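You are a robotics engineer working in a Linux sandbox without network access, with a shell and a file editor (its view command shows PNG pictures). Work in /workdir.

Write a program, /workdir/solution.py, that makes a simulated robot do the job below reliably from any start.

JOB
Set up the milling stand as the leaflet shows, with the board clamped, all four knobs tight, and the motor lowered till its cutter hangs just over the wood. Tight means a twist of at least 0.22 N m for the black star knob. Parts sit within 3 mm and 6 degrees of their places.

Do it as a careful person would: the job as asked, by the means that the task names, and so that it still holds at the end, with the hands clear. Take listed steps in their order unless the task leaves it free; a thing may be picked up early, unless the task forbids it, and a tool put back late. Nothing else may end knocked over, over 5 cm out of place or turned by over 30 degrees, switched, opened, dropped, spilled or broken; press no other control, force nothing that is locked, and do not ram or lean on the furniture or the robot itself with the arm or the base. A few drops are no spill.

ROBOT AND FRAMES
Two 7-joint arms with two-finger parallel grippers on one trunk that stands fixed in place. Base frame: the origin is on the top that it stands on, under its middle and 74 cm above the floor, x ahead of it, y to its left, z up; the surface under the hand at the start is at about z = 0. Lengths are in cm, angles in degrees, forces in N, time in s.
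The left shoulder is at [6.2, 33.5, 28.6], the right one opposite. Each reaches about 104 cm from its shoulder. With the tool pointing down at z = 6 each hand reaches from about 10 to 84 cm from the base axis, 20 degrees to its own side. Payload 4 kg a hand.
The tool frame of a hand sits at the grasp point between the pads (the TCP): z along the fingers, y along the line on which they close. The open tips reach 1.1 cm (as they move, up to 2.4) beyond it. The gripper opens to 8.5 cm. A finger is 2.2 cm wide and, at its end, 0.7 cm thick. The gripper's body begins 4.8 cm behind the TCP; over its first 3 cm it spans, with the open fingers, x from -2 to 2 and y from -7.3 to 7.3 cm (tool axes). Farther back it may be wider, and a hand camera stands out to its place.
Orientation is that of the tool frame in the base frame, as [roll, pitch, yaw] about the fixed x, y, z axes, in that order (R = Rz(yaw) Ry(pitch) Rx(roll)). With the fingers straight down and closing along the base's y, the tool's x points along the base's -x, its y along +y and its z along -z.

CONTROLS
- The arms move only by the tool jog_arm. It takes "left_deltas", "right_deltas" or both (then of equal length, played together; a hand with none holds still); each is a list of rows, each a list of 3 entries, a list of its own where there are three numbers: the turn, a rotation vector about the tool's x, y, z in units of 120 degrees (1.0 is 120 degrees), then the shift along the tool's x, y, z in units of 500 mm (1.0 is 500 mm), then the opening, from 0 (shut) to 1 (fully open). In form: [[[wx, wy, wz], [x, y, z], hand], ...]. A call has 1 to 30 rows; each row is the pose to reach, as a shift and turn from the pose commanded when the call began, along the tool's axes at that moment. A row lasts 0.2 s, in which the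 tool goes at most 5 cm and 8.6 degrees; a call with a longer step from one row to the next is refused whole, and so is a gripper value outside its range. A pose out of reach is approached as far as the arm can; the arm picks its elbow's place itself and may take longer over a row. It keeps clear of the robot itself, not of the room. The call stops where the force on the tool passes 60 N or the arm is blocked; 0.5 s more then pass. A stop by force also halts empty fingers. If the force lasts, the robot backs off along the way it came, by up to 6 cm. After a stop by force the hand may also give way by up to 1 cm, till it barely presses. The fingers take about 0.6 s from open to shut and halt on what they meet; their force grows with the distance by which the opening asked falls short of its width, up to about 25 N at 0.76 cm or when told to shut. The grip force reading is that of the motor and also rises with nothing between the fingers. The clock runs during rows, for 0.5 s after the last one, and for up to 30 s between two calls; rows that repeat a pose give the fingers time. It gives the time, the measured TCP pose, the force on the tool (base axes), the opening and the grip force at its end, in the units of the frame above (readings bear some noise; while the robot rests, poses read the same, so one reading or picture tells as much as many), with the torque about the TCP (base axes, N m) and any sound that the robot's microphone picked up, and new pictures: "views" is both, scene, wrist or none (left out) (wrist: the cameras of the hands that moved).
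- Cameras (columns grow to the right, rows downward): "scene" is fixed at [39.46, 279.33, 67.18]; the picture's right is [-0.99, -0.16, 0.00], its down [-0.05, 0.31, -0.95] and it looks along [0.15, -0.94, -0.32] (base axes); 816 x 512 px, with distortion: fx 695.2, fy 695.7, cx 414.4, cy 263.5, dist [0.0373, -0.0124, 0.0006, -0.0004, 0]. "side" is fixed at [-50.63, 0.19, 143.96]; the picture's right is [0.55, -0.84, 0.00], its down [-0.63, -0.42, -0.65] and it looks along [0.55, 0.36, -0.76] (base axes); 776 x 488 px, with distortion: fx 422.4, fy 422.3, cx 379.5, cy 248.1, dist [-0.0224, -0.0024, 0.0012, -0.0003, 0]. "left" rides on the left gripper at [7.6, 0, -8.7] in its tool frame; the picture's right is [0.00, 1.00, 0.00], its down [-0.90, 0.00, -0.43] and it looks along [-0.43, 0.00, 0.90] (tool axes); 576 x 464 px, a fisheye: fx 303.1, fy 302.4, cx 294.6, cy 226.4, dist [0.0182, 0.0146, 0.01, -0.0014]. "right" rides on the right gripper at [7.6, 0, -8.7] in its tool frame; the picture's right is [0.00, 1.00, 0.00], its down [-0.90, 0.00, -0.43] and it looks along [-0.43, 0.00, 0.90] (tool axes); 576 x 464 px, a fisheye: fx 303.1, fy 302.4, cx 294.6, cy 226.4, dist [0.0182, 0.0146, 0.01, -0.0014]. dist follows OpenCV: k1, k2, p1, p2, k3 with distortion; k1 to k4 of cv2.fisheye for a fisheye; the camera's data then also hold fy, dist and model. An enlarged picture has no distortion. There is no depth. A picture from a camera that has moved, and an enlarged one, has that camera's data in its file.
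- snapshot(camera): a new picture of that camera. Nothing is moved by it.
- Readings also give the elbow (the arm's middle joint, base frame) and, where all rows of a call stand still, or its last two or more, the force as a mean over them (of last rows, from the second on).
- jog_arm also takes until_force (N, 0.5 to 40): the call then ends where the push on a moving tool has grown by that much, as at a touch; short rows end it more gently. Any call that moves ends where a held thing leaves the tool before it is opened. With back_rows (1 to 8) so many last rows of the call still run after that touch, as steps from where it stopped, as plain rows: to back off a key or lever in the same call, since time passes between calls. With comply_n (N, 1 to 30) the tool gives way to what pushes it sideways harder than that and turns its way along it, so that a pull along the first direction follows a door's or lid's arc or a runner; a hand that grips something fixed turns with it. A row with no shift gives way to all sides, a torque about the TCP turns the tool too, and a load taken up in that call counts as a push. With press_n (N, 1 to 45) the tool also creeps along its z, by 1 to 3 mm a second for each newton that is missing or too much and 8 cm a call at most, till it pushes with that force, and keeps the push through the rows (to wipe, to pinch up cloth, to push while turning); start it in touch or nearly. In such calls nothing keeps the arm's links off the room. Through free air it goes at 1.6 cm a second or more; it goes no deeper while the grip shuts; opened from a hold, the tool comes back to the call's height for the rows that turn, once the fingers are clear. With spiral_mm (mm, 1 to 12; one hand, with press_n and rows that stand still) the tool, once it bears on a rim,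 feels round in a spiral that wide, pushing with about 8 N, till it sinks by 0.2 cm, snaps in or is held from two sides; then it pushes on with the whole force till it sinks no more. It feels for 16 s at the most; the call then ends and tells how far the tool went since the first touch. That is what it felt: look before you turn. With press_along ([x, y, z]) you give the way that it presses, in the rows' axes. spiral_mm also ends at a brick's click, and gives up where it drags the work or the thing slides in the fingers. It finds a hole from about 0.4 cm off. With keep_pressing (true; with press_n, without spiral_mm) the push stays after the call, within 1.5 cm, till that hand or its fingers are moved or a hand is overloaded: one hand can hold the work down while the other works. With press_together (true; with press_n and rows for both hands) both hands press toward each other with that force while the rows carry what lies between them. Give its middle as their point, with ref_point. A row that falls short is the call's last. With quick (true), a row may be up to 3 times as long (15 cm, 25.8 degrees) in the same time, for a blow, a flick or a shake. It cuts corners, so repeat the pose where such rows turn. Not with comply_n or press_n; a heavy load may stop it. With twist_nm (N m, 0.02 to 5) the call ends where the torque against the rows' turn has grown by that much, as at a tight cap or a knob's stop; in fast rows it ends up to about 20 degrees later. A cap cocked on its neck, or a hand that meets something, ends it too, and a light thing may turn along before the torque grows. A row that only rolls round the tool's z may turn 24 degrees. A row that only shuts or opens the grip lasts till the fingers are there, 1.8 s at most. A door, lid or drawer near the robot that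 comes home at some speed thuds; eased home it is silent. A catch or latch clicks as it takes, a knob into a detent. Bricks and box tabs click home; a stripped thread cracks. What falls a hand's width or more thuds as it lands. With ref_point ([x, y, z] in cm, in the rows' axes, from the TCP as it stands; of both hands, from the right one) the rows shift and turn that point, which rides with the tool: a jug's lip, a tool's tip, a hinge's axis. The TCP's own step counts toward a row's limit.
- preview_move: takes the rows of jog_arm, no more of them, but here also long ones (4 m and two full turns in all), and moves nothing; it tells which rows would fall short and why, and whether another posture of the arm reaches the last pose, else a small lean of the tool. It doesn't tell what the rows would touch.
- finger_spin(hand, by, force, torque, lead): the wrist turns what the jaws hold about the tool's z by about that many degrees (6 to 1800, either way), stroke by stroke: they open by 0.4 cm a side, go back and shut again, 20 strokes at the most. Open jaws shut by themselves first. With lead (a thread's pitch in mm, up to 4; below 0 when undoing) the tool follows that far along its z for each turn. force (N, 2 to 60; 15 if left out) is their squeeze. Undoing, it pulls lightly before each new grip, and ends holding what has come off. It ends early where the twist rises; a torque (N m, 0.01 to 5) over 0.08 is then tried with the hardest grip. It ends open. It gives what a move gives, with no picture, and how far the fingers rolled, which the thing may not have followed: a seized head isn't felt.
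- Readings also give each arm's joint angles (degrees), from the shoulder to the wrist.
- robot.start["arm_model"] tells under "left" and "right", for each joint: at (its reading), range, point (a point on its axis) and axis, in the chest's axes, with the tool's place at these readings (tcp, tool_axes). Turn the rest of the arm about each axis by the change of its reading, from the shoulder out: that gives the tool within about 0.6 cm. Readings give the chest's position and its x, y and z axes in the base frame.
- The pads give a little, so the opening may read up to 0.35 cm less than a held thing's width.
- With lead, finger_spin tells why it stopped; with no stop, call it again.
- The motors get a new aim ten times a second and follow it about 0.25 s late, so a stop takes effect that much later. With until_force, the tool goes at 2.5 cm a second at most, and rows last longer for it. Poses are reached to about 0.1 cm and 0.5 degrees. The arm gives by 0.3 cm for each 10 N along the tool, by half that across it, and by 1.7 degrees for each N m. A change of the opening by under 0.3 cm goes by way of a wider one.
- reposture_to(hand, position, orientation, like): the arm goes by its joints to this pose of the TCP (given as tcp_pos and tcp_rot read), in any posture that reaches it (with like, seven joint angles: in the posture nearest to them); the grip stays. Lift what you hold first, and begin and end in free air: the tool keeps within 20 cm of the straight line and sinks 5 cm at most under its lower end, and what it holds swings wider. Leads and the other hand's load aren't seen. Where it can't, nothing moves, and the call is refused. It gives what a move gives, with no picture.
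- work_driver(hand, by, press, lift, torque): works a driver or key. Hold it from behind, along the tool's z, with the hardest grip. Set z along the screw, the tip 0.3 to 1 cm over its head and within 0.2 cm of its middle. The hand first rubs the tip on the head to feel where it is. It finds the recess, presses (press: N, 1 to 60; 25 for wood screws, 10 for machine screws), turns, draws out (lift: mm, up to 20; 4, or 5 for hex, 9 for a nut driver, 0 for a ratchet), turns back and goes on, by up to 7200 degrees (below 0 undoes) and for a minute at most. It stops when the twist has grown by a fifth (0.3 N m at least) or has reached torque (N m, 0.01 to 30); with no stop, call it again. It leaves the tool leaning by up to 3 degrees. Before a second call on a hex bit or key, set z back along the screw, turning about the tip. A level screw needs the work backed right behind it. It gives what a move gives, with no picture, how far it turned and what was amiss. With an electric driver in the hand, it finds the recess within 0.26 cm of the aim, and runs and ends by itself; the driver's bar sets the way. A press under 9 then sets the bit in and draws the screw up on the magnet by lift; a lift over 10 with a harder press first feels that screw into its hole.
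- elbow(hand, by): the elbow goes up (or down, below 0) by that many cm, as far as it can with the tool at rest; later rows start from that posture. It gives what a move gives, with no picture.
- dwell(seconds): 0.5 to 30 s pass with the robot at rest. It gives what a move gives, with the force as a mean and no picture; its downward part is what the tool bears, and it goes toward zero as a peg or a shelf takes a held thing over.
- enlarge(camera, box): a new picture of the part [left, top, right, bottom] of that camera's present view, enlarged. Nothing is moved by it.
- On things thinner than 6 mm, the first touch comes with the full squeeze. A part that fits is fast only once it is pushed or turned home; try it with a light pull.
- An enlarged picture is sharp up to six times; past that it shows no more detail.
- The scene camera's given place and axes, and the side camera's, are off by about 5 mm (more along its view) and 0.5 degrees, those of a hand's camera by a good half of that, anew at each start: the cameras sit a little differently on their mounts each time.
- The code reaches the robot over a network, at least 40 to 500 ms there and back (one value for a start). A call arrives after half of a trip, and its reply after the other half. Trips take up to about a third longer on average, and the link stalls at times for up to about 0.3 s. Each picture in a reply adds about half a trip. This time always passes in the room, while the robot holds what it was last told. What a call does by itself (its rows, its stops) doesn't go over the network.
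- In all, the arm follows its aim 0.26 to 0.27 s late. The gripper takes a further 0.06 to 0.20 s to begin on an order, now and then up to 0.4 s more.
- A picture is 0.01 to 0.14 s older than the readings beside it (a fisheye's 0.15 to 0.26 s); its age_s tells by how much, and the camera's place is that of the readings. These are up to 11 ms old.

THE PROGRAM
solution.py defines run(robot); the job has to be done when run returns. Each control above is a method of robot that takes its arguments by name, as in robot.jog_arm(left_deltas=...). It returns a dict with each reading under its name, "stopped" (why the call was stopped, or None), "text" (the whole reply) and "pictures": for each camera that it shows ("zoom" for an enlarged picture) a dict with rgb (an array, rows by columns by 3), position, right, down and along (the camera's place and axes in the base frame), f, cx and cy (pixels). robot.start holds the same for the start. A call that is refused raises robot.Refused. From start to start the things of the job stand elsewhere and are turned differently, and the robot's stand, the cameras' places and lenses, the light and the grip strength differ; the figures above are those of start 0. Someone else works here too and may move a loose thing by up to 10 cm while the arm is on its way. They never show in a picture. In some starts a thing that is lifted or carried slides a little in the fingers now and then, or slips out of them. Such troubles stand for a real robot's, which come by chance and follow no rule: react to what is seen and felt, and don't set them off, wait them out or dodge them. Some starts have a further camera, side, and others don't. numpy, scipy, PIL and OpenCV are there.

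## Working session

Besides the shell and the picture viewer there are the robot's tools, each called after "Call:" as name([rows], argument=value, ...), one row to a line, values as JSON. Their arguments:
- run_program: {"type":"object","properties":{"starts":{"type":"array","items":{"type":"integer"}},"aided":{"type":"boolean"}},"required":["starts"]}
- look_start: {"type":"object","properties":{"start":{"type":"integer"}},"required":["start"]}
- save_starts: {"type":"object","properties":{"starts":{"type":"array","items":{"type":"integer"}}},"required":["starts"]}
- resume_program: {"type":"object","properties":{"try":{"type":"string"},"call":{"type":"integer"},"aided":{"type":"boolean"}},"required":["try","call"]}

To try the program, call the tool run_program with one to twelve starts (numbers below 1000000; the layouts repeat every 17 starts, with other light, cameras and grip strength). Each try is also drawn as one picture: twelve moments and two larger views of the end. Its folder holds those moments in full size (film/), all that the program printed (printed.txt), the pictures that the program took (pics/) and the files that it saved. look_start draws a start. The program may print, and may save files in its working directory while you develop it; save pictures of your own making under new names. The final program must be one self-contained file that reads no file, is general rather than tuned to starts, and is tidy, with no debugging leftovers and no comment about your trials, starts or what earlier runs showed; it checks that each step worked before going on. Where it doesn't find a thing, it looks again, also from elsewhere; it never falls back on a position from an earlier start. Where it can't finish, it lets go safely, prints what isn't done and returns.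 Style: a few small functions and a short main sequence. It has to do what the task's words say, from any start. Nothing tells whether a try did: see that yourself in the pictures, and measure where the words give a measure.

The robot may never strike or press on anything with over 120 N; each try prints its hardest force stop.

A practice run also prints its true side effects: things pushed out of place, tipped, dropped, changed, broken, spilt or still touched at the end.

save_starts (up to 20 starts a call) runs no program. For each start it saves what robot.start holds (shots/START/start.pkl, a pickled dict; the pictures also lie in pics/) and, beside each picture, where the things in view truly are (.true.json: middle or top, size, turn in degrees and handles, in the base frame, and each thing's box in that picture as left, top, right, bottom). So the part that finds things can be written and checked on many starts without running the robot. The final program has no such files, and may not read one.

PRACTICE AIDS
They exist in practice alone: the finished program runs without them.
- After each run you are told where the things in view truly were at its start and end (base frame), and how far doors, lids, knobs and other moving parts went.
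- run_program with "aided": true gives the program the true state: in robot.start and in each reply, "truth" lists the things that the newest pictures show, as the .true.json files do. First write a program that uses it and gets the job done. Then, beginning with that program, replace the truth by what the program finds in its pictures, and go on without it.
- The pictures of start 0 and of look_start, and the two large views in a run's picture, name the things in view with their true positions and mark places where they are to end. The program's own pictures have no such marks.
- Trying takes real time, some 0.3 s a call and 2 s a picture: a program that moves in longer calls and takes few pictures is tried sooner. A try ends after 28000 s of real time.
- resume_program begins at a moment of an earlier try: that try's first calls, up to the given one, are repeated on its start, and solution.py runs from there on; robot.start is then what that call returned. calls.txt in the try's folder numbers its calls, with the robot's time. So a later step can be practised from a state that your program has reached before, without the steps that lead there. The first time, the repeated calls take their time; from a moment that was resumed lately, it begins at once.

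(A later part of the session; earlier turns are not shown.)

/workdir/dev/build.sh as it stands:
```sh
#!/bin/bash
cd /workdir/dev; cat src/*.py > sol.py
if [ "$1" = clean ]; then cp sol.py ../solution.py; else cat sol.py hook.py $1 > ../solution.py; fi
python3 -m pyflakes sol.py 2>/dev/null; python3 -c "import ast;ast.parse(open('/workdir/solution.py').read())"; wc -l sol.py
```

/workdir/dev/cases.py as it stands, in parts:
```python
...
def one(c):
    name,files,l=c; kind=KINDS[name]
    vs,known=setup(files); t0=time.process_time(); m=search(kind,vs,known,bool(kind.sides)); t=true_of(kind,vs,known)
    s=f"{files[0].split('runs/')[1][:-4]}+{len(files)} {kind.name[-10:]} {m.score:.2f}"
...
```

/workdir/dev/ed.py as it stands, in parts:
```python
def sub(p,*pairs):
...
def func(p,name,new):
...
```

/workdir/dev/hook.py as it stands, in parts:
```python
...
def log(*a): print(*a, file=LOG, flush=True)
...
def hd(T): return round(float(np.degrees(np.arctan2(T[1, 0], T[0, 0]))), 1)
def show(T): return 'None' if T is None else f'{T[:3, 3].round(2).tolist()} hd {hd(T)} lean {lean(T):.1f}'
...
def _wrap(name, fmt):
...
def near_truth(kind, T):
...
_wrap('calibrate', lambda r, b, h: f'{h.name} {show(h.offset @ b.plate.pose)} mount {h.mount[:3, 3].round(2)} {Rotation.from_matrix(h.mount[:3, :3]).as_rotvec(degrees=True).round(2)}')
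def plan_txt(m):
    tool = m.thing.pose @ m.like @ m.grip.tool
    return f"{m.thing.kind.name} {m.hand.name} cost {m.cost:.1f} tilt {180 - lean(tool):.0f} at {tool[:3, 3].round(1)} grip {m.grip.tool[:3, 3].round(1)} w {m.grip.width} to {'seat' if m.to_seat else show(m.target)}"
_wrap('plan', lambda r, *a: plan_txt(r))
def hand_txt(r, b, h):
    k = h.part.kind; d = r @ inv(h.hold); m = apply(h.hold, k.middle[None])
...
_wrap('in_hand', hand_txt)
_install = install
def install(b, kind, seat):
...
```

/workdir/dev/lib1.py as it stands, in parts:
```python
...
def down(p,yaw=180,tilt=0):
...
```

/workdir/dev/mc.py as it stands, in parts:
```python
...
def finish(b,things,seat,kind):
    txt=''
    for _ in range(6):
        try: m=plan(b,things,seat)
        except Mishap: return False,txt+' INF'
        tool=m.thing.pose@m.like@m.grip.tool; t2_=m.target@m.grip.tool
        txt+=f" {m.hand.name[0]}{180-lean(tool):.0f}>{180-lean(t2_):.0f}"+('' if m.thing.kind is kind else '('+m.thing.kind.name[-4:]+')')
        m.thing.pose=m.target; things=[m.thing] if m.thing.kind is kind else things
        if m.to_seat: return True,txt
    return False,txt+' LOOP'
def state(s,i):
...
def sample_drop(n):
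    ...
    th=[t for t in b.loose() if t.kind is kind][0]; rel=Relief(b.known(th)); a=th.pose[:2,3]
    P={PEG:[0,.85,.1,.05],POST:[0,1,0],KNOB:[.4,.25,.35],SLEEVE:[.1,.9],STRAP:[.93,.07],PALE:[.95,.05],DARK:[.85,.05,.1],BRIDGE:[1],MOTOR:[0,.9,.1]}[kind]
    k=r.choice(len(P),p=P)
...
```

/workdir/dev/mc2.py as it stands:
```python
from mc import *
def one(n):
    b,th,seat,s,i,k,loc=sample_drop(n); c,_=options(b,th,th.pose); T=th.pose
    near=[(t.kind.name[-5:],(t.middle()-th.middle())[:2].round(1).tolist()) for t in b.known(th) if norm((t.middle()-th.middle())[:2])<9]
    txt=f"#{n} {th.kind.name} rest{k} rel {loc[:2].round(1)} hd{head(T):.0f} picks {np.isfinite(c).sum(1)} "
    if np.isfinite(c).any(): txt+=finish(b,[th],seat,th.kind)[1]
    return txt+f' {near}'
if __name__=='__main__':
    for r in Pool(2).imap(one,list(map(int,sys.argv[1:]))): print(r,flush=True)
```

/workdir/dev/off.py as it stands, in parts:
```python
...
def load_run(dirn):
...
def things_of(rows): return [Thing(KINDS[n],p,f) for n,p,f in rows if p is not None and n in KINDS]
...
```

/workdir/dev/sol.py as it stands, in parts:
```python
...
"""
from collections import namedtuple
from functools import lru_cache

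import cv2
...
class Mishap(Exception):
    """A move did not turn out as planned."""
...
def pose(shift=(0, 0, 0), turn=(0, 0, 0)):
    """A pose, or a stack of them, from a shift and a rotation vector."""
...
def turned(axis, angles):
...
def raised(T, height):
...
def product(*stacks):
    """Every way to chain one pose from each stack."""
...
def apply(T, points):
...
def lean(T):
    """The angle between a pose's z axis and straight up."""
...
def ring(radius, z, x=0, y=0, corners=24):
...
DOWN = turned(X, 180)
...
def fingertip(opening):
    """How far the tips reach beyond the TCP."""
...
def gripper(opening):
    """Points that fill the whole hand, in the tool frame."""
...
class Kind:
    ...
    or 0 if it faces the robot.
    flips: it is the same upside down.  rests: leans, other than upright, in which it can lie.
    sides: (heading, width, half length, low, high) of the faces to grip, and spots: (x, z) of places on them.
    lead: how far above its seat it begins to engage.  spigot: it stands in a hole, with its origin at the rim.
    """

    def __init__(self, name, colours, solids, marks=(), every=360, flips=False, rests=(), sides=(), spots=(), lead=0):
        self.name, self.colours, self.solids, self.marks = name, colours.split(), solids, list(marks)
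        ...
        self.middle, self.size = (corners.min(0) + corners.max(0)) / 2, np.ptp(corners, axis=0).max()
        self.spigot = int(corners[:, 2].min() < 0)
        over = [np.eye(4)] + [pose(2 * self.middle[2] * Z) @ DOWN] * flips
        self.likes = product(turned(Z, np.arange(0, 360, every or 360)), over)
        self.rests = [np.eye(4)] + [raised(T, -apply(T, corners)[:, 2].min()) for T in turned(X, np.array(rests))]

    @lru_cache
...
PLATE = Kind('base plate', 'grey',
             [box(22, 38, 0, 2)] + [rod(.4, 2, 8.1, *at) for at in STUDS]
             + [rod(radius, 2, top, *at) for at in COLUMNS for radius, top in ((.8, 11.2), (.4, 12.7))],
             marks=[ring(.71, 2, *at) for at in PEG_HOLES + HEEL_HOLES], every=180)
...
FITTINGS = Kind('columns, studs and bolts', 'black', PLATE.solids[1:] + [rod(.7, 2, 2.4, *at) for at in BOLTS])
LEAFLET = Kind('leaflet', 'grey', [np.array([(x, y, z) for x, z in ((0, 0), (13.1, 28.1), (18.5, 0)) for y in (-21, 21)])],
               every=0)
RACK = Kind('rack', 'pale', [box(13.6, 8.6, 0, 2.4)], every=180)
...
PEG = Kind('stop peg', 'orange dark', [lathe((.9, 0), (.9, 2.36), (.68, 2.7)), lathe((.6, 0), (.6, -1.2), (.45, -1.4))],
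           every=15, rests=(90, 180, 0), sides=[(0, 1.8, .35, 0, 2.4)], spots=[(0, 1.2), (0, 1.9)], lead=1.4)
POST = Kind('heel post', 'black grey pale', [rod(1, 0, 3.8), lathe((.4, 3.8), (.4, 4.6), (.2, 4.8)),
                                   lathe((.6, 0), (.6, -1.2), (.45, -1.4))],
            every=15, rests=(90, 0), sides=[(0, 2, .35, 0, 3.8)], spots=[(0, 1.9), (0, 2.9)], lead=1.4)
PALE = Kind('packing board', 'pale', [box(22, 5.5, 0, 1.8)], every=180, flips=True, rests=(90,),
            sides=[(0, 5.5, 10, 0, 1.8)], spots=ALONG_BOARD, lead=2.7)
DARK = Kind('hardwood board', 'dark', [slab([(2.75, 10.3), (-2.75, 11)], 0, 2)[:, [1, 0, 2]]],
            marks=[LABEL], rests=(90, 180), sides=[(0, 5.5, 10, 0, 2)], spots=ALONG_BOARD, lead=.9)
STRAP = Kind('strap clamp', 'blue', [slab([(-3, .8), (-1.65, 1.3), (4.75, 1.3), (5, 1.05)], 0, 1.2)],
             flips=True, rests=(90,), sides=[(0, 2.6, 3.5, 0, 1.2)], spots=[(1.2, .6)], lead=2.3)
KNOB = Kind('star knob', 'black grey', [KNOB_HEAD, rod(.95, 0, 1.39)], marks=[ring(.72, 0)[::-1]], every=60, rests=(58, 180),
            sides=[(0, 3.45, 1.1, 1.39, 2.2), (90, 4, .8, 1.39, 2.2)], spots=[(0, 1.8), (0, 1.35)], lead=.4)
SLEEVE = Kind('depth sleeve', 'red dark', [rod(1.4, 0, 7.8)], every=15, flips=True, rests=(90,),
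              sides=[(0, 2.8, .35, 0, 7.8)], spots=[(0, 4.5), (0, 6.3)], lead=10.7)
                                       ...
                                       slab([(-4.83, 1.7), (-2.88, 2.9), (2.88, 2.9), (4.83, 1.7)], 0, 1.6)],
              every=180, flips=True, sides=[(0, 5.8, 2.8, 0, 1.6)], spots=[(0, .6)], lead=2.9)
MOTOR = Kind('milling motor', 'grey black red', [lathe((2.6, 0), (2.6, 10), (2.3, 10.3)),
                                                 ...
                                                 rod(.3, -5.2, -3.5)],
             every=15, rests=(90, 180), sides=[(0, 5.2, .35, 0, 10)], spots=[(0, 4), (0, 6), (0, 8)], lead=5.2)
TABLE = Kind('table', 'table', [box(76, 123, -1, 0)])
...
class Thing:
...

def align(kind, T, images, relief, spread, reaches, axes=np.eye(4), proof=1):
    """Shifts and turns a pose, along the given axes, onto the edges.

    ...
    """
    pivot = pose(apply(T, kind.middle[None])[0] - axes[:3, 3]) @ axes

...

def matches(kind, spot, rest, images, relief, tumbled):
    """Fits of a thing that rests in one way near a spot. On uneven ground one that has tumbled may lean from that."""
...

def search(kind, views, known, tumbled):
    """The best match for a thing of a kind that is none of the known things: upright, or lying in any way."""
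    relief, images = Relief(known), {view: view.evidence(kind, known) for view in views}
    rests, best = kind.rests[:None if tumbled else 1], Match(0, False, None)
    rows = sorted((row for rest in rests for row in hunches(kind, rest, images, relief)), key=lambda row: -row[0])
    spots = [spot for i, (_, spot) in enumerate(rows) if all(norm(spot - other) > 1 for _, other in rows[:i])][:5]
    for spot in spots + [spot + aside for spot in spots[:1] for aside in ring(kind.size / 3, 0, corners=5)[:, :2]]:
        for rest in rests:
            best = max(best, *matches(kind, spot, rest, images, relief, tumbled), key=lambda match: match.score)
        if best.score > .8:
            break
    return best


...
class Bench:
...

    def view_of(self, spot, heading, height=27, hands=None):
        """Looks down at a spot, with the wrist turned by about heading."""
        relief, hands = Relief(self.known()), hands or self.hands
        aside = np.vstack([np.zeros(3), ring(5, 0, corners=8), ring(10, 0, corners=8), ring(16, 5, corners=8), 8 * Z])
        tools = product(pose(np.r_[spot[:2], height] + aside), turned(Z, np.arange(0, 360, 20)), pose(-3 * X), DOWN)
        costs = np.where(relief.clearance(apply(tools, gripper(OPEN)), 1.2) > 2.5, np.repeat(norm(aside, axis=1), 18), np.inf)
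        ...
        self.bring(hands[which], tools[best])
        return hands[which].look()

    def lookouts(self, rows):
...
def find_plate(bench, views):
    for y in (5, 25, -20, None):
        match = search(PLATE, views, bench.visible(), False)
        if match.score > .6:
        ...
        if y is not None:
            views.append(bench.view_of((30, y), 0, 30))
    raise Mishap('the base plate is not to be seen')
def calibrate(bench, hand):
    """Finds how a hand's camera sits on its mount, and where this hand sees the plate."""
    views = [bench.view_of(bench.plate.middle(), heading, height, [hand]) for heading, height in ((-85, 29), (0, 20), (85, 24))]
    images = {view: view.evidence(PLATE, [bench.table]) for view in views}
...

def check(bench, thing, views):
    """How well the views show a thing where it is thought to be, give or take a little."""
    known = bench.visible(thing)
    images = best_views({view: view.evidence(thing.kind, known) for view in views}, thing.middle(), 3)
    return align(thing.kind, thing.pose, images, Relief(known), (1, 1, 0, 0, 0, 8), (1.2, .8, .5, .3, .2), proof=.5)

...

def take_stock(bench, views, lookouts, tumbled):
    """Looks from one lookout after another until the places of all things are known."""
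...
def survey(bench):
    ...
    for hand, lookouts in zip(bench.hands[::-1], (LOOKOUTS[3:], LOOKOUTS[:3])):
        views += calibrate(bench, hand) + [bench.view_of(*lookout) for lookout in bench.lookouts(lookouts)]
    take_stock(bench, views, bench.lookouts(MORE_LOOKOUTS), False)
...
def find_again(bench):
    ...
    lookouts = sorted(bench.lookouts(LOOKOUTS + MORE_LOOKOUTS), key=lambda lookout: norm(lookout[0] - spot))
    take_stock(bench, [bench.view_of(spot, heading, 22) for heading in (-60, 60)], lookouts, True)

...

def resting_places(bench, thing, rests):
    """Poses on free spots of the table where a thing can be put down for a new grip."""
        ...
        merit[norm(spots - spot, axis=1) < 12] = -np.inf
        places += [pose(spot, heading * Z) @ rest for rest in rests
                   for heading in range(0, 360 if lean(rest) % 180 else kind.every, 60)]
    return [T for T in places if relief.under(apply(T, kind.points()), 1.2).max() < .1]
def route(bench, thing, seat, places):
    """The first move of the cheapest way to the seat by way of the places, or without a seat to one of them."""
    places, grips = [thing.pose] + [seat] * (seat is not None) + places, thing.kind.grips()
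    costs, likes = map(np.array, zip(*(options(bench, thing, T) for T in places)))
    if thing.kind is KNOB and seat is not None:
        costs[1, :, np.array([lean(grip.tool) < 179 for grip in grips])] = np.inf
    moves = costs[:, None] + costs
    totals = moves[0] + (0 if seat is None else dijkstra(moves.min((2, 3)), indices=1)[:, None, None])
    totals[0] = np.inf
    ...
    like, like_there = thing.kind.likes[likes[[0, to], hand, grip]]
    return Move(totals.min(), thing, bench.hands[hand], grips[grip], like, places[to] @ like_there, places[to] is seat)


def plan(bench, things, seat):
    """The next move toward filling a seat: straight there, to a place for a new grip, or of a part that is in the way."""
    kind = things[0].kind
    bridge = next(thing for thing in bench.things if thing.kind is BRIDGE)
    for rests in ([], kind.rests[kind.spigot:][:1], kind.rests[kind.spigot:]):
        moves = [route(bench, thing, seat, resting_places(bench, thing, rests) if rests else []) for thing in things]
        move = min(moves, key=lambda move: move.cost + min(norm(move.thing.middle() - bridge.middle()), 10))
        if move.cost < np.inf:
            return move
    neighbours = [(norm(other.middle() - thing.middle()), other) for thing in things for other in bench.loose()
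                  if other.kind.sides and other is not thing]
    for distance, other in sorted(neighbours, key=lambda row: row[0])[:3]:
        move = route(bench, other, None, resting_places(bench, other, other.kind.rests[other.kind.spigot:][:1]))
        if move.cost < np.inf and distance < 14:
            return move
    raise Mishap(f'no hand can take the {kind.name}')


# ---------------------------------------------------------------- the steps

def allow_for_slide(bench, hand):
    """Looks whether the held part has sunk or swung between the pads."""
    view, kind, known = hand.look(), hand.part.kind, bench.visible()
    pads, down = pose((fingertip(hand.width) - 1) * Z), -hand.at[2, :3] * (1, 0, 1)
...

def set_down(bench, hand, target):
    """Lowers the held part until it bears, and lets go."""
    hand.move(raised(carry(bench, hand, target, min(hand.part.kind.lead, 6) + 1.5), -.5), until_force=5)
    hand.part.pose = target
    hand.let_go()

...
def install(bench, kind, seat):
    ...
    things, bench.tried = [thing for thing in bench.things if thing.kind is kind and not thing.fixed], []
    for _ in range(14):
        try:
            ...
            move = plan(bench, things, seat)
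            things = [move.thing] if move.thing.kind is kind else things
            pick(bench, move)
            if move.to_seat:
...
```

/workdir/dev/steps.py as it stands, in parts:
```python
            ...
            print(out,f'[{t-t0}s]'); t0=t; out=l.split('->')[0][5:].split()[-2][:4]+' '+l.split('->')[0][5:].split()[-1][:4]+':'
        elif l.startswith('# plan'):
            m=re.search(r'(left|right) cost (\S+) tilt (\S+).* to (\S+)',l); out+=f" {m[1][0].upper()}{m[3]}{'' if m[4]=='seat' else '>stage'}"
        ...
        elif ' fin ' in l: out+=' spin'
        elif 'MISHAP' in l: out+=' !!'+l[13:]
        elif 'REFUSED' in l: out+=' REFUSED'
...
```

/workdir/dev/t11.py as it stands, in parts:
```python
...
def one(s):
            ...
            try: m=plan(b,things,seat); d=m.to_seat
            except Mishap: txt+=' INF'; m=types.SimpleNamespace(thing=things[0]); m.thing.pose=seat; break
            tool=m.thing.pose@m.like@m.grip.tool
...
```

```bash
cd /workdir/dev; python3 - <<'E'
from ed import *
sub(1,"from collections import namedtuple\n","from collections import namedtuple\nfrom contextlib import suppress\n")
sub(2,"""    flips: it is the same upside down.  rests: leans, other than upright, in which it can lie.
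""","""    flips: it is the same upside down.  rests: leans in which it can lie.  stands: leans in which to put it down.
""","""every=360, flips=False, rests=(), sides=(), spots=(), lead=0):""","""every=360, flips=False, rests=(), stands=(), sides=(), spots=(),
                 lead=0):""",
"""        self.spigot = int(corners[:, 2].min() < 0)
""","",
"""        self.rests = [np.eye(4)] + [raised(T, -apply(T, corners)[:, 2].min()) for T in turned(X, np.array(rests))]
""","""        self.rests, self.stands = ([raised(T, -apply(T, corners)[:, 2].min()) for T in turned(X, np.array(leans))]
                                   for leans in (rests, stands))
        self.rests.insert(0, np.eye(4))
""","  spigot: it stands in a hole, with its origin at the rim.","  If it stands in a hole, its origin is at the rim.",
"every=15, rests=(90, 180, 0), sides","every=15, rests=(90, 180, 0), stands=(90,), sides",
"every=15, rests=(90, 0), sides","every=15, rests=(90, 0), stands=(90,), sides",
"every=180, flips=True, rests=(90,),","every=180, flips=True, rests=(90,), stands=(0,),",
"rests=(90, 180), sides=[(0, 5.5","rests=(90, 180), stands=(0,), sides=[(0, 5.5",
"flips=True, rests=(90,), sides=[(0, 2.6","flips=True, rests=(90,), stands=(0,), sides=[(0, 2.6",
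"rests=(58, 180),","rests=(58, 90, 180), stands=(0, 75),",
"every=15, flips=True, rests=(90,),","every=15, flips=True, rests=(90,), stands=(0, 90),",
"every=180, flips=True, sides","every=180, flips=True, stands=(0,), sides",
"every=15, rests=(90, 180), sides","every=15, rests=(90, 180), stands=(90,), sides")
sub(3,"def search(kind, views, known, tumbled):","def search(kind, views, known, tumbled=False, seats=()):",
"""    rests, best = kind.rests[:None if tumbled else 1], Match(0, False, None)
""","""    rests = kind.rests[:None if tumbled else 1]
    found = [Match(0, False, None)] + [confirm(kind, seat, images, relief) for seat in seats]
""","""        for rest in rests:
            best = max(best, *matches(kind, spot, rest, images, relief, tumbled), key=lambda match: match.score)
        if best.score > .8:
            break
    return best
""","""        found += [match for rest in rests for match in matches(kind, spot, rest, images, relief, tumbled)]
        if max(match.score for match in found) > .8:
            break
    return max(found, key=lambda match: match.score)
""","def matches(",'''def confirm(kind, T, images, relief):
    """How well the images show a thing at T, give or take a little."""
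    images = best_views(images, apply(T, kind.middle[None])[0], 3)
    return align(kind, T, images, relief, (1, 1, 0, 0, 0, 8), (1.2, .8, .5, .3, .2), proof=.5)


def matches(''')
sub(3,"reaches, axes=np.eye(4), proof=1)","reaches, proof=1)","Shifts and turns a pose, along the given axes, onto the edges.","Shifts and turns a pose onto the edges.",
"pivot = pose(apply(T, kind.middle[None])[0] - axes[:3, 3]) @ axes","pivot = pose(apply(T, kind.middle[None])[0])")
sub(5,"def view_of(self, spot, heading, height=27, hands=None):","def view_of(self, spot, heading, height=27, hands=None, back=-3, zoom=1):",
"Looks down at a spot, with the wrist turned by about heading.","Looks down at a spot, with the wrist turned by about heading and the tool set back from it.",
"pose(-3 * X), DOWN)","pose(back * X), DOWN)","return hands[which].look()\n","""return hands[which].look(zoom)

    def views_of(self, lookouts, **how):
        \"\"\"The views from those of the lookouts that a hand can get to.\"\"\"
        views = []
        for lookout in lookouts:
            with suppress(*self.troubles):
                views.append(self.view_of(*lookout, **how))
        return views
""","search(PLATE, views, bench.visible(), False)","search(PLATE, views, bench.visible())",
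"views.append(bench.view_of((30, y), 0, 30))","views += bench.views_of([((30, y), 0, 30)])",
"views = [bench.view_of(bench.plate.middle(), heading, height, [hand]) for heading, height in ((-85, 29), (0, 20), (85, 24))]",
"views = bench.views_of([(bench.plate.middle(), *how) for how in ((-85, 29), (0, 20), (85, 24))], hands=[hand])",
"[bench.view_of(*lookout) for lookout in bench.lookouts(lookouts)]","bench.views_of(bench.lookouts(lookouts))")
func(5,'check','''
def check(bench, thing, views):
    known = bench.visible(thing)
    return confirm(thing.kind, thing.pose, {view: view.evidence(thing.kind, known) for view in views}, Relief(known))
''')
func(5,'take_stock','''
def locate(bench, kind, views, tumbled):
    """The pose of a missing thing, or None. What may have tumbled is also looked at closely from three sides."""
    seats = [bench.plate.pose @ seat for other, seat in STEPS if other is kind and tumbled]
    match = search(kind, views, bench.visible(), tumbled, seats)
    if tumbled and match.score > .4:
        spot = Thing(kind, match.pose).middle()
        views += bench.views_of([(spot, heading, spot[2] + 7 + kind.size / 2) for heading in (110, 0, -110)],
                                back=4, zoom=np.clip(12 / kind.size, 1, 2))
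        match = search(kind, views, bench.visible(), tumbled, seats)
    return match.pose if match.score > .55 else None


def take_stock(bench, views, lookouts, tumbled):
    """Looks from one lookout after another until the places of all things are known."""
    for lookout in lookouts + [None]:
        review(bench, bench.loose(), views)
        for thing in bench.missing():
            thing.pose = locate(bench, thing.kind, views, tumbled and bool(thing.kind.sides))
        if not bench.missing():
            return
        views += bench.views_of([lookout] if lookout else [])
    raise Mishap(f'the {bench.missing()[0].kind.name} is not to be seen')
''')
sub(5,"[bench.view_of(spot, heading, 22) for heading in (-60, 60)]","bench.views_of([(spot, heading, 22) for heading in (-60, 60)])")
sub(6,"def resting_places(bench, thing, rests):","def resting_places(bench, thing, stands):","""@ rest for rest in rests
                   for heading in range(0, 360 if lean(rest) % 180 else kind.every, 60)]""","""@ stand for stand in stands
                   for heading in range(0, 360 if lean(stand) else kind.every, 60)]""",
"for rests in ([], kind.rests[kind.spigot:][:1], kind.rests[kind.spigot:]):","for count in range(len(kind.stands) + 1):",
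"resting_places(bench, thing, rests) if rests else [])","resting_places(bench, thing, kind.stands[:count]))",
"other.kind.rests[other.kind.spigot:][:1]","other.kind.stands[:1]",
"    raise Mishap(f'no hand can take the {kind.name}')\n",'''

def plan_drag(bench, thing):
    """A hand, a pose with its shut fingertips on top of a thing, and a shift that takes the thing toward the open."""
    ground, points = Relief(bench.known(thing)), apply(thing.pose, thing.kind.points())
    room = ndimage.distance_transform_edt(ground.map < points[:, 2].min() + .5) * CELL
    shifts, top = ring(3, 0, corners=12), np.r_[thing.middle()[:2], Relief([thing]).under(thing.middle(), .6)]
    gains = np.array([np.percentile(room[cells(points + shift / 2)], 10) for shift in shifts])
    tools = product(pose(top), turned(Z, np.arange(0, 360, 30)), turned(Y, np.arange(-40, 41, 20)), DOWN,
                    pose(-fingertip(0) * Z))
    clear = [ground.clearance(apply(tools, gripper(0)) + shift, .3) > .2 for shift in [0 * Z, *shifts]]
    costs = np.array([hand.strain(tools) + hand.strain(raised(tools, HOVER)) for hand in bench.hands])
    costs = costs[:, None] + (180 - lean(tools)) / 5 - 30 * gains[:, None] + np.where(clear[0] & clear[1:], 0, np.inf)
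    if np.isinf(costs.min()):
        raise Mishap(f'no hand can get at the {thing.kind.name}')
    hand, shift, tool = np.unravel_index(costs.argmin(), costs.shape)
    return bench.hands[hand], tools[tool], shifts[shift]
''',
"straight there, to a place for a new grip, or of a part that is in the way.","straight there, to a place for a new grip, or of a part that is in the way.\n\n    None if no grip will do.\n    ")
sub(7,"""    hand.part.pose = target
""","""    hand.part.pose, bench.last_spot = None if 1 < lean(target) < 179 else target, target[:3, 3]
""","def set_down(",'''def drag(bench, thing):
    """Rolls or slides a thing out of a tight spot, under the fingertips."""
    hand, tool, shift = plan_drag(bench, thing)
    bench.bring(hand, raised(tool, HOVER))
    hand.move(opening=0, rest=3)
    thing.pose, bench.last_spot = None, thing.middle()
    if hand.move(raised(tool, -.8), until_force=4):
        hand.move(raised(hand.aim, -.2))
        hand.move(pose(shift) @ hand.aim, until_force=20)
    hand.let_go()


def set_down(''',"Lowers the held part until it bears, and lets go.","Lowers the held part until it bears, and lets go. What does not stand level may then roll.",
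"""            things = [move.thing] if move.thing.kind is kind else things
""","""            if move is None:
                drag(bench, things[0])
                continue
            things = [move.thing] if move.to_seat or move.thing in things else things
""","range(14)","range(20)")
sub(7,"move.to_seat or move.thing in things","move.thing in things")
E
sed -i "s/m=plan(b,things,seat)$/m=plan(b,things,seat); m=m or 1\/0/" mc.py; python3 - <<'E'
s=open('/workdir/dev/mc.py').read()
s=s.replace("""        try: m=plan(b,things,seat); m=m or 1/0
        except Mishap: return False,txt+' INF'
""","""        m=plan(b,things,seat)
        if m is None:
            try: h,tool,shift=plan_drag(b,things[0])
            except Mishap: return False,txt+' INF'
            things[0].pose=pose(shift*(.5 if 1<lean(things[0].pose)<179 else .9))@things[0].pose; txt+=f' drag{shift[:2].round()}t{180-lean(tool):.0f}'
            T=things[0].pose; things[0].pose=raised(T,-Relief(b.known(things[0])).clearance(apply(T,kind.points()),0)); continue
""").replace("things=[m.thing] if m.thing.kind is kind else things","things=[m.thing] if m.thing in things else things\n        if kind is KNOB and 70<lean(m.target)<80: m.thing.pose=m.target@turned(X,0); R=m.target[:3,2]; m.thing.pose=pose((*m.target[:2,3],0),(np.degrees(np.arctan2(R[1],R[0]))+90)*Z)@KNOB.rests[1]").replace("('' if m.thing.kind is kind","('' if m.thing in things").replace("KNOB:[.4,.25,.35]","KNOB:[.4,.2,.05,.35]").replace("range(6)","range(8)")
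open('/workdir/dev/mc.py','w').write(s)
s=open('/workdir/dev/mc2.py').read().replace("if np.isfinite(c).any(): txt","txt"); open('/workdir/dev/mc2.py','w').write(s)
E
export OMP_NUM_THREADS=1 OPENBLAS_NUM_THREADS=1; ./build.sh; time python3 mc2.py 90 108 125 131 13 28 63 66 98 104 118 85 127 1
```

```text
1060 sol.py
#90 heel post rest1 rel [15.1  4.8] hd0 picks [0 0]  drag[-3. -1.]t0 drag[-0. -3.]t0 drag[-0. -3.]t0 drag[0. 3.]t0 drag[-0. -3.]t0 drag[0. 3.]t0 drag[-0. -3.]t0 drag[0. 3.]t0 LOOP []
#108 star knob rest2 rel [-22.6 -16.8] hd27 picks [0 0]  drag[3. 0.]t0 drag[3. 0.]t0 l45>45 r0>0 []
#125 star knob rest1 rel [-18.7  -6.8] hd43 picks [0 0]  drag[2. 3.]t40 drag[0. 3.]t40 r32>29 r58>0 [(' base', [-6.8, -5.2])]
#131 star knob rest2 rel [-6.1 -9.9] hd9 picks [0 0]  r0>0(knob) drag[-3. -1.]t0 l30>45 r58>0 [('clamp', [5.9, -2.1]), (' knob', [5.9, -1.1]), ('p peg', [2.2, 6.1]), (' post', [6.0, -4.7])]
#13 star knob rest3 rel [-14.8 -17.6] hd158 picks [57 14]  l45>60 r43>15 r0>0 []
#28 star knob rest3 rel [-13.7   2.7] hd119 picks [0 4]  r45>60 r13>45 r0>0 [('leeve', [4.5, 5.0])]
#63 star knob rest3 rel [-5.5 -9.3] hd-4 picks [2 0]  drag[-3.  0.]t0 drag[-3. -1.]t0 drag[-2. -3.]t20 r45>60 l28>30 r0>0 [('clamp', [5.5, -3.9]), ('p peg', [1.7, 4.3]), (' post', [5.5, -6.5])]
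#66 star knob rest3 rel [ -8.9 -33.9] hd37 picks [60  9]  r45>60 l28>30 r0>0 []
#98 star knob rest3 rel [ -7.3 -14.6] hd126 picks [58 53]  l45>60 r28>30 l0>0 [('clamp', [7.3, 1.4]), (' knob', [7.3, 2.4]), (' post', [7.3, -1.2])]
#104 star knob rest3 rel [-12.  -22.5] hd-89 picks [58 45]  drag[-0. -3.]t0 l45>60 r43>15 r0>0 []
#118 star knob rest3 rel [-23.9 -12.9] hd13 picks [15 42]  r45>60 r28>30 l0>0 []
#85 stop peg rest1 rel [ 2.7 10. ] hd-74 picks [0 0]  drag[-0. -3.]t0 l0>0 l45>45 []
#127 stop peg rest1 rel [-12.8  -5.7] hd17 picks [0 0]  r30>30(knob) drag[-3.  0.]t0 r45>45 l30>60 []
#1 strap clamp rest1 rel [ 8.3 23. ] hd-11 picks [0 0]  drag[ 3. -2.]t0 drag[-3.  2.]t0 drag[ 3. -2.]t0 drag[-3.  2.]t0 drag[ 3. -2.]t0 drag[-3.  2.]t0 drag[ 3. -2.]t0 drag[-3.  2.]t0 LOOP []
real	5m48.933s
user	9m39.842s
sys	0m14.216s
```

```bash
cd /workdir/dev; python3 - <<'E'
from ed import *
func(6,'plan','''
def plan(bench, things, seat):
    """The next move toward filling a seat: straight there or to a place for a new grip. None if no grip will do."""
    kind = things[0].kind
    bridge = next(thing for thing in bench.things if thing.kind is BRIDGE)
    for count in range(len(kind.stands) + 1):
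        moves = [route(bench, thing, seat, resting_places(bench, thing, kind.stands[:count])) for thing in things]
        move = min(moves, key=lambda move: move.cost + min(norm(move.thing.middle() - bridge.middle()), 10))
        if move.cost < np.inf:
            return move
''')
sub(6,"The first move of the cheapest way to the seat by way of the places, or without a seat to one of them.","The first move of the cheapest way to the seat by way of the places.",
"[thing.pose] + [seat] * (seat is not None) + places","[thing.pose, seat] + places","if thing.kind is KNOB and seat is not None:","if thing.kind is KNOB:",
"moves[0] + (0 if seat is None else dijkstra(moves.min((2, 3)), indices=1)[:, None, None])","moves[0] + dijkstra(moves.min((2, 3)), indices=1)[:, None, None]","places[to] is seat)","to == 1)")
E
sed -i 's/except Mishap: txt/except AttributeError: txt/' t11.py
export OMP_NUM_THREADS=1 OPENBLAS_NUM_THREADS=1; time python3 t11.py | sed -E 's/; [a-z]+ [lr][0-9](;|$)/\1/g; s/; [a-z]+ [lr][0-9](;|$)/\1/g'; cat > t22.py <<'E'
from mc import *
from t16 import why
b,th,seat,s,i,k,loc=sample_drop(90); print([t.pose[:3,3] for t in b.things if t.kind is LEAFLET],th.pose[:3,3])
for dx in (0,-.6,-1.2): print(dx); why(b,th,pose(dx*X)@th.pose)
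E
python3 t22.py
```

```text
1 y20 (36s): peg l3; peg l5/t15; boar l5/t15; clam l4; slee l4/t15; knob r21
2 y10 (36s): peg l3; boar l3; boar l8/t15; clam l7; slee r4/t15; slee r8/t30; knob l20
3 y-20 (34s): peg l3; boar l2; clam l4/t15; slee r3; knob r7/t15 via [31.  8.] r2
4 y-10 (55s): peg l3; boar r2; clam l2; knob l6/t15 via [54. 36.] l2; knob r6/t15 via [22. 18.] r2; knob r11/t30 via [22. 18.] r2; knob r11/t30 via [22. 18.] r2
5 y20 (28s): peg l3; peg l5/t15; boar l5/t15; clam l5; slee l4/t15; knob r21
6 y-20 (34s): peg l3; boar l2; clam l4/t15; slee r2; knob r7/t15 via [27.  8.] l3; knob r8/t15 via [27.  8.] r2
7 y-20 (35s): peg l3; boar l2; clam r4; slee r2; slee r3/t15; knob r7/t15 via [37.  8.] l2; knob r11/t30 via [19.  8.] r2
8 y20 (28s): peg l3; peg l5/t15; boar l6/t15; clam l4; slee l4/t15; slee r8/t30; knob r21
9 y19 (29s): peg l3; peg l5/t15; boar l5/t15; clam l4; slee l4/t15; slee r8/t30; knob r21
10 y-10 (33s): peg l3; boar r2; clam l3; slee r3/t15; slee r8/t30; knob l21; knob r7/t15 via [26. 18.] r2
11 y0 (32s): peg l3; boar l3; clam l3; slee r4/t15; slee r8/t30; knob l20
12 y-0 (34s): peg l3; boar l3; boar l12/t30; clam l4; slee r3/t15; slee r4/t15; knob l20
[array([ 4.73364064e+01,  1.64851204e+01, -3.55271368e-15])] [45.47488705 24.57213679  1.        ]
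0
tilt ok 2928
reach [2052 1308]
fing [0 0] [[], []]
grip [0 0] [[], []]
hover [0 0] [[], []]
-0.6
tilt ok 2928
reach [2022 1316]
fing [12 24] [[15.0, 21.0], [15.0, 21.0]]
grip [12 24] [[15.0, 21.0], [15.0, 21.0]]
hover [12 24] [[15.0, 21.0], [15.0, 21.0]]
-1.2
tilt ok 2928
reach [2012 1328]
fing [68 56] [[0.0, 15.0, 30.0, 45.0], [0.0, 15.0, 30.0, 45.0]]
grip [28 28] [[0.0, 15.0], [0.0, 15.0]]
hover [28 28] [[0.0, 15.0], [0.0, 15.0]]
real	3m47.450s
user	6m20.976s
sys	0m35.719s
```

```bash
cd /workdir/dev; python3 - <<'E'
from ed import *
sub(6,"""        if move.cost < np.inf:
            return move
""","""        if move.cost < 16:
            break
    return move if move.cost < np.inf else None
""","""    shifts, top = ring(3, 0, corners=12), np.r_[thing.middle()[:2], Relief([thing]).under(thing.middle(), .6)]
    gains = np.array([np.percentile(room[cells(points + shift / 2)], 10) for shift in shifts])
""","""    shifts = np.vstack([ring(3, 0, corners=12), ring(1.6, 0, corners=8)])
    gains = np.array([np.percentile(room[cells(points + shift / 2)], 10)
                      + np.isfinite(options(bench, thing, pose(shift / 2) @ thing.pose)[0]).any() for shift in shifts])
    top = np.r_[thing.middle()[:2], Relief([thing]).under(thing.middle(), .6)]
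""")
sub(7,"range(20)","range(ATTEMPTS)","# ---------------------------------------------------------------- the steps\n","# ---------------------------------------------------------------- the steps\n\nATTEMPTS = 20\n\n")
s=open('hook.py').read()
s=s.replace("def plan_txt(m):\n","def plan_txt(m):\n    if m is None: return 'NONE'\n")
i=s.index('def hand_txt'); j=s.index('_install = install')
s=s[:i]+'''_slide = allow_for_slide
def allow_for_slide(b, h):
    before = h.hold; _slide(b, h); k = h.part.kind; d = h.hold @ inv(before); m = apply(before, k.middle[None])
    log(f"# in_hand {k.name} seen-hold {(h.at[:3, :3] @ (apply(d, m) - m)[0]).round(2)} rot(tool) {Rotation.from_matrix(d[:3, :3]).as_rotvec(degrees=True).round(1)} | hold {near_truth(k, h.at @ h.hold)} hd {hd(h.at @ h.hold)}")
_wrap('plan_drag', lambda r, b, t: f'{t.kind.name} {r[0].name} {show(r[1])} by {r[2].round(1)}')
_wrap('find_again', lambda r, *a: '')
'''+s[j:]
open('hook.py','w').write(s)
s=open('steps.py').read()
s=s.replace("        elif l.startswith('# plan'):","        elif l.startswith('# plan_drag'): out+=' DRAG'\n        elif l.startswith('# plan NONE'): pass\n        elif l.startswith('# search') and t0:\n            m=re.search(r'(\\d\\.\\d\\d) (?:None|.*lean (\\S+) (?:err \\[(.*?)\\].*tilt (\\d+))?)',l); out+=f\" S{m[1][1:] if m[1]<'1' else m[1]}\"+(f\"/{float(m[2]):.0f}\" if m[2] else '')+(f\"(e{10*sum(float(a)**2 for a in m[3].split(','))**.5:.0f}t{m[4]})\" if m[3] else '')\n        elif l.startswith('# plan'):").replace("' !!'+l[13:]","' !'+' '.join(l.split()[-3:])+'!'")
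open('steps.py','w').write(s)
E
cat > x_drop.py <<'E'

# ================= drop test (development only)
ATTEMPTS = 12
RNG = np.random.default_rng(int(time.time() * 1000) % 100000)
DROP = dict(due=False)
_swing = Hand.swing
def swing(self, joints):
    if not (self.part and DROP['due']): return _swing(self, joints)
    DROP['due'] = False; q = self.joints(self.aim); f = RNG.uniform(0, .95)
    _swing(self, q + f * (joints - q)); way = (self.tool_at(joints) - self.aim)[:3, 3]
    name, width = self.part.kind.name, self.width; self.part = None
    self.move(pose(way * min(1, 9 / norm(way))) @ self.aim, min(width + .6, OPEN), rest=2)
    raise Mishap(f'the {name} was DROPPED on purpose')
Hand.swing = swing
def tighten(hand):
    reply = hand.robot.finger_spin(hand=hand.name, by=400, lead=1.25, torque=.35, force=20)
    hand.read(reply); hand.aim, hand.asked = hand.at, hand.opening
    return .15 * (hand.opening > 2)
_install2 = install
def install(b, kind, seat):
    DROP['due'] = RNG.random() < {PEG: .6, KNOB: .7, PALE: .6, DARK: .6, BRIDGE: .7, MOTOR: .8}.get(kind, .9)
    before = [t for t in b.things if t.fixed]
    try: _install2(b, kind, seat)
    except b.troubles as e:
        log('!! MISHAP gave up: STEP FAILED HERE')
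        try: free_hands(b)
        except b.troubles: pass
        for t in b.missing(): b.things.remove(t)
        left = [t for t in b.loose() if t.kind is kind]
        todo = sum(k is kind for k, _ in STEPS) - sum(t.kind is kind and t.fixed for t in b.things) - 1
        if len(left) > todo: min(left, key=lambda t: norm(t.middle() - b.last_spot)).fixed = True
import builtins
def print(*a, **k):
    if not k and not str(a[0]).startswith(('wall', 'Stop', 'Trace')) and 'rror' not in str(a[0]): return
    builtins.print(*a, **k)
E
export OMP_NUM_THREADS=1 OPENBLAS_NUM_THREADS=1; ./build.sh x_drop.py; python3 mc2.py 90 127; grep -n "bridge = next" sol.py
```

```text
1057 sol.py
#90 heel post rest1 rel [15.1  4.8] hd0 picks [0 0]  drag[-2. -3.]t0 r15>0 l30>60 []
#127 stop peg rest1 rel [-12.8  -5.7] hd17 picks [0 0]  drag[-3.  0.]t0 r45>45 l30>60 []
858:    bridge = next(thing for thing in bench.things if thing.kind is BRIDGE)
```

```bash
cd /workdir/dev; export OMP_NUM_THREADS=1 OPENBLAS_NUM_THREADS=1; sed -i 's/m=search(kind,vs,known,bool(kind.sides));/m=search(kind,vs,known,bool(kind.sides),[known[1].pose@T for k,T in STEPS if k is kind]);/' cases.py; python3 cases.py ../runs/014_start1[35] ../runs/014_start21; cat > t20.py <<'E'
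from off import *
vs=load_run('../runs/014_start23')[:15]; th=things_of(vs[-1].d['things'])
known=[t for t in th if t.kind.colours and t.kind in (TABLE,PLATE,FITTINGS,TRUNK,ARM_BASE,LEAFLET,PALE,DARK,RACK)]
m=search(BLOCK,vs,known); print(m); known.append(Thing(BLOCK,m.pose)); print(search(MOTOR,vs,known))
E
python3 t20.py; python3 -c "
import pyflakes" 2>&1
```

```text
014_start13/v200+2 trap clamp 0.96 [53.  60.8  0.6] hd-30 ln0 | err 0.1 yaw-31 tilt0 3s
014_start15/v250+2 star knob 1.24 [ 23.  -26.3   1.2] hd26 ln180 3s
014_start15/v272+2 star knob 1.24 [56.  42.4  1.2] hd58 ln180 3s
014_start15/v298+2 star knob 0.82 [ 9.3 25.8  1.2] hd-4 ln180 3s
014_start21/v070+2 stop peg 0.93 [ 30.  -13.3   2.9] hd139 ln90 | err 0.1 yaw137 tilt90 2s
Match(score=np.float32(0.87462425), shown=True, pose=array([[ 9.88231168e-01, -1.52967838e-01,  0.00000000e+00,
         4.91028543e+01],
       [ 1.52967838e-01,  9.88231168e-01,  0.00000000e+00,
        -5.05512515e+01],
       [ 0.00000000e+00,  0.00000000e+00,  1.00000000e+00,
        -8.88178420e-16],
       [ 0.00000000e+00,  0.00000000e+00,  0.00000000e+00,
         1.00000000e+00]]))
Match(score=np.float32(0.86911416), shown=True, pose=array([[  0.99718256,   0.075013  ,   0.        ,  49.08756053],
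       [ -0.075013  ,   0.99718256,   0.        , -50.57505294],
       [  0.        ,   0.        ,   1.        ,   6.799932  ],
       [  0.        ,   0.        ,   0.        ,   1.        ]]))
Traceback (most recent call last):
  File "<string>", line 2, in <module>
    import pyflakes
ModuleNotFoundError: No module named 'pyflakes'
```

```bash
cd /workdir/dev; cat > lint.py <<'E'
import ast,sys,builtins,symtable
src=open(sys.argv[1]).read(); top=symtable.symtable(src,'x','exec')
defined={s.get_name() for s in top.get_symbols() if s.is_assigned() or s.is_imported() or s.is_namespace()}|set(dir(builtins)); used=set()
def walk(t):
    for s in t.get_symbols():
        if s.is_referenced() and (s.is_global() or t is top):
            used.add(s.get_name())
            if s.get_name() not in defined: print('undefined',s.get_name(),'in',t.get_name())
        if t.get_type()=='function' and s.is_local() and not s.is_referenced() and not s.is_parameter() and s.get_name()!='_' and not any(s.get_name() in [x.get_name() for x in c.get_symbols()] for c in t.get_children()): print('unused',s.get_name(),'in',t.get_name())
    for c in t.get_children(): walk(c)
walk(top)
if len(sys.argv)>2:
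    print('never used:',defined-set(dir(builtins))-used); print('long lines:',[i+1 for i,l in enumerate(src.split('\n')) if len(l)>120])
E
sed -i 's/python3 -m pyflakes sol.py 2>\/dev\/null;/python3 lint.py ..\/solution.py;/' build.sh; ./build.sh x_drop.py
```

```text
unused half in jaws
unused side in jaws
unused body in grips
unused costs in grips
unused nearest in __init__
unused reach in fit
unused top in hunches
unused spot in locate
unused count in plan
unused room in plan_drag
unused before in install
unused e in install
1057 sol.py
```

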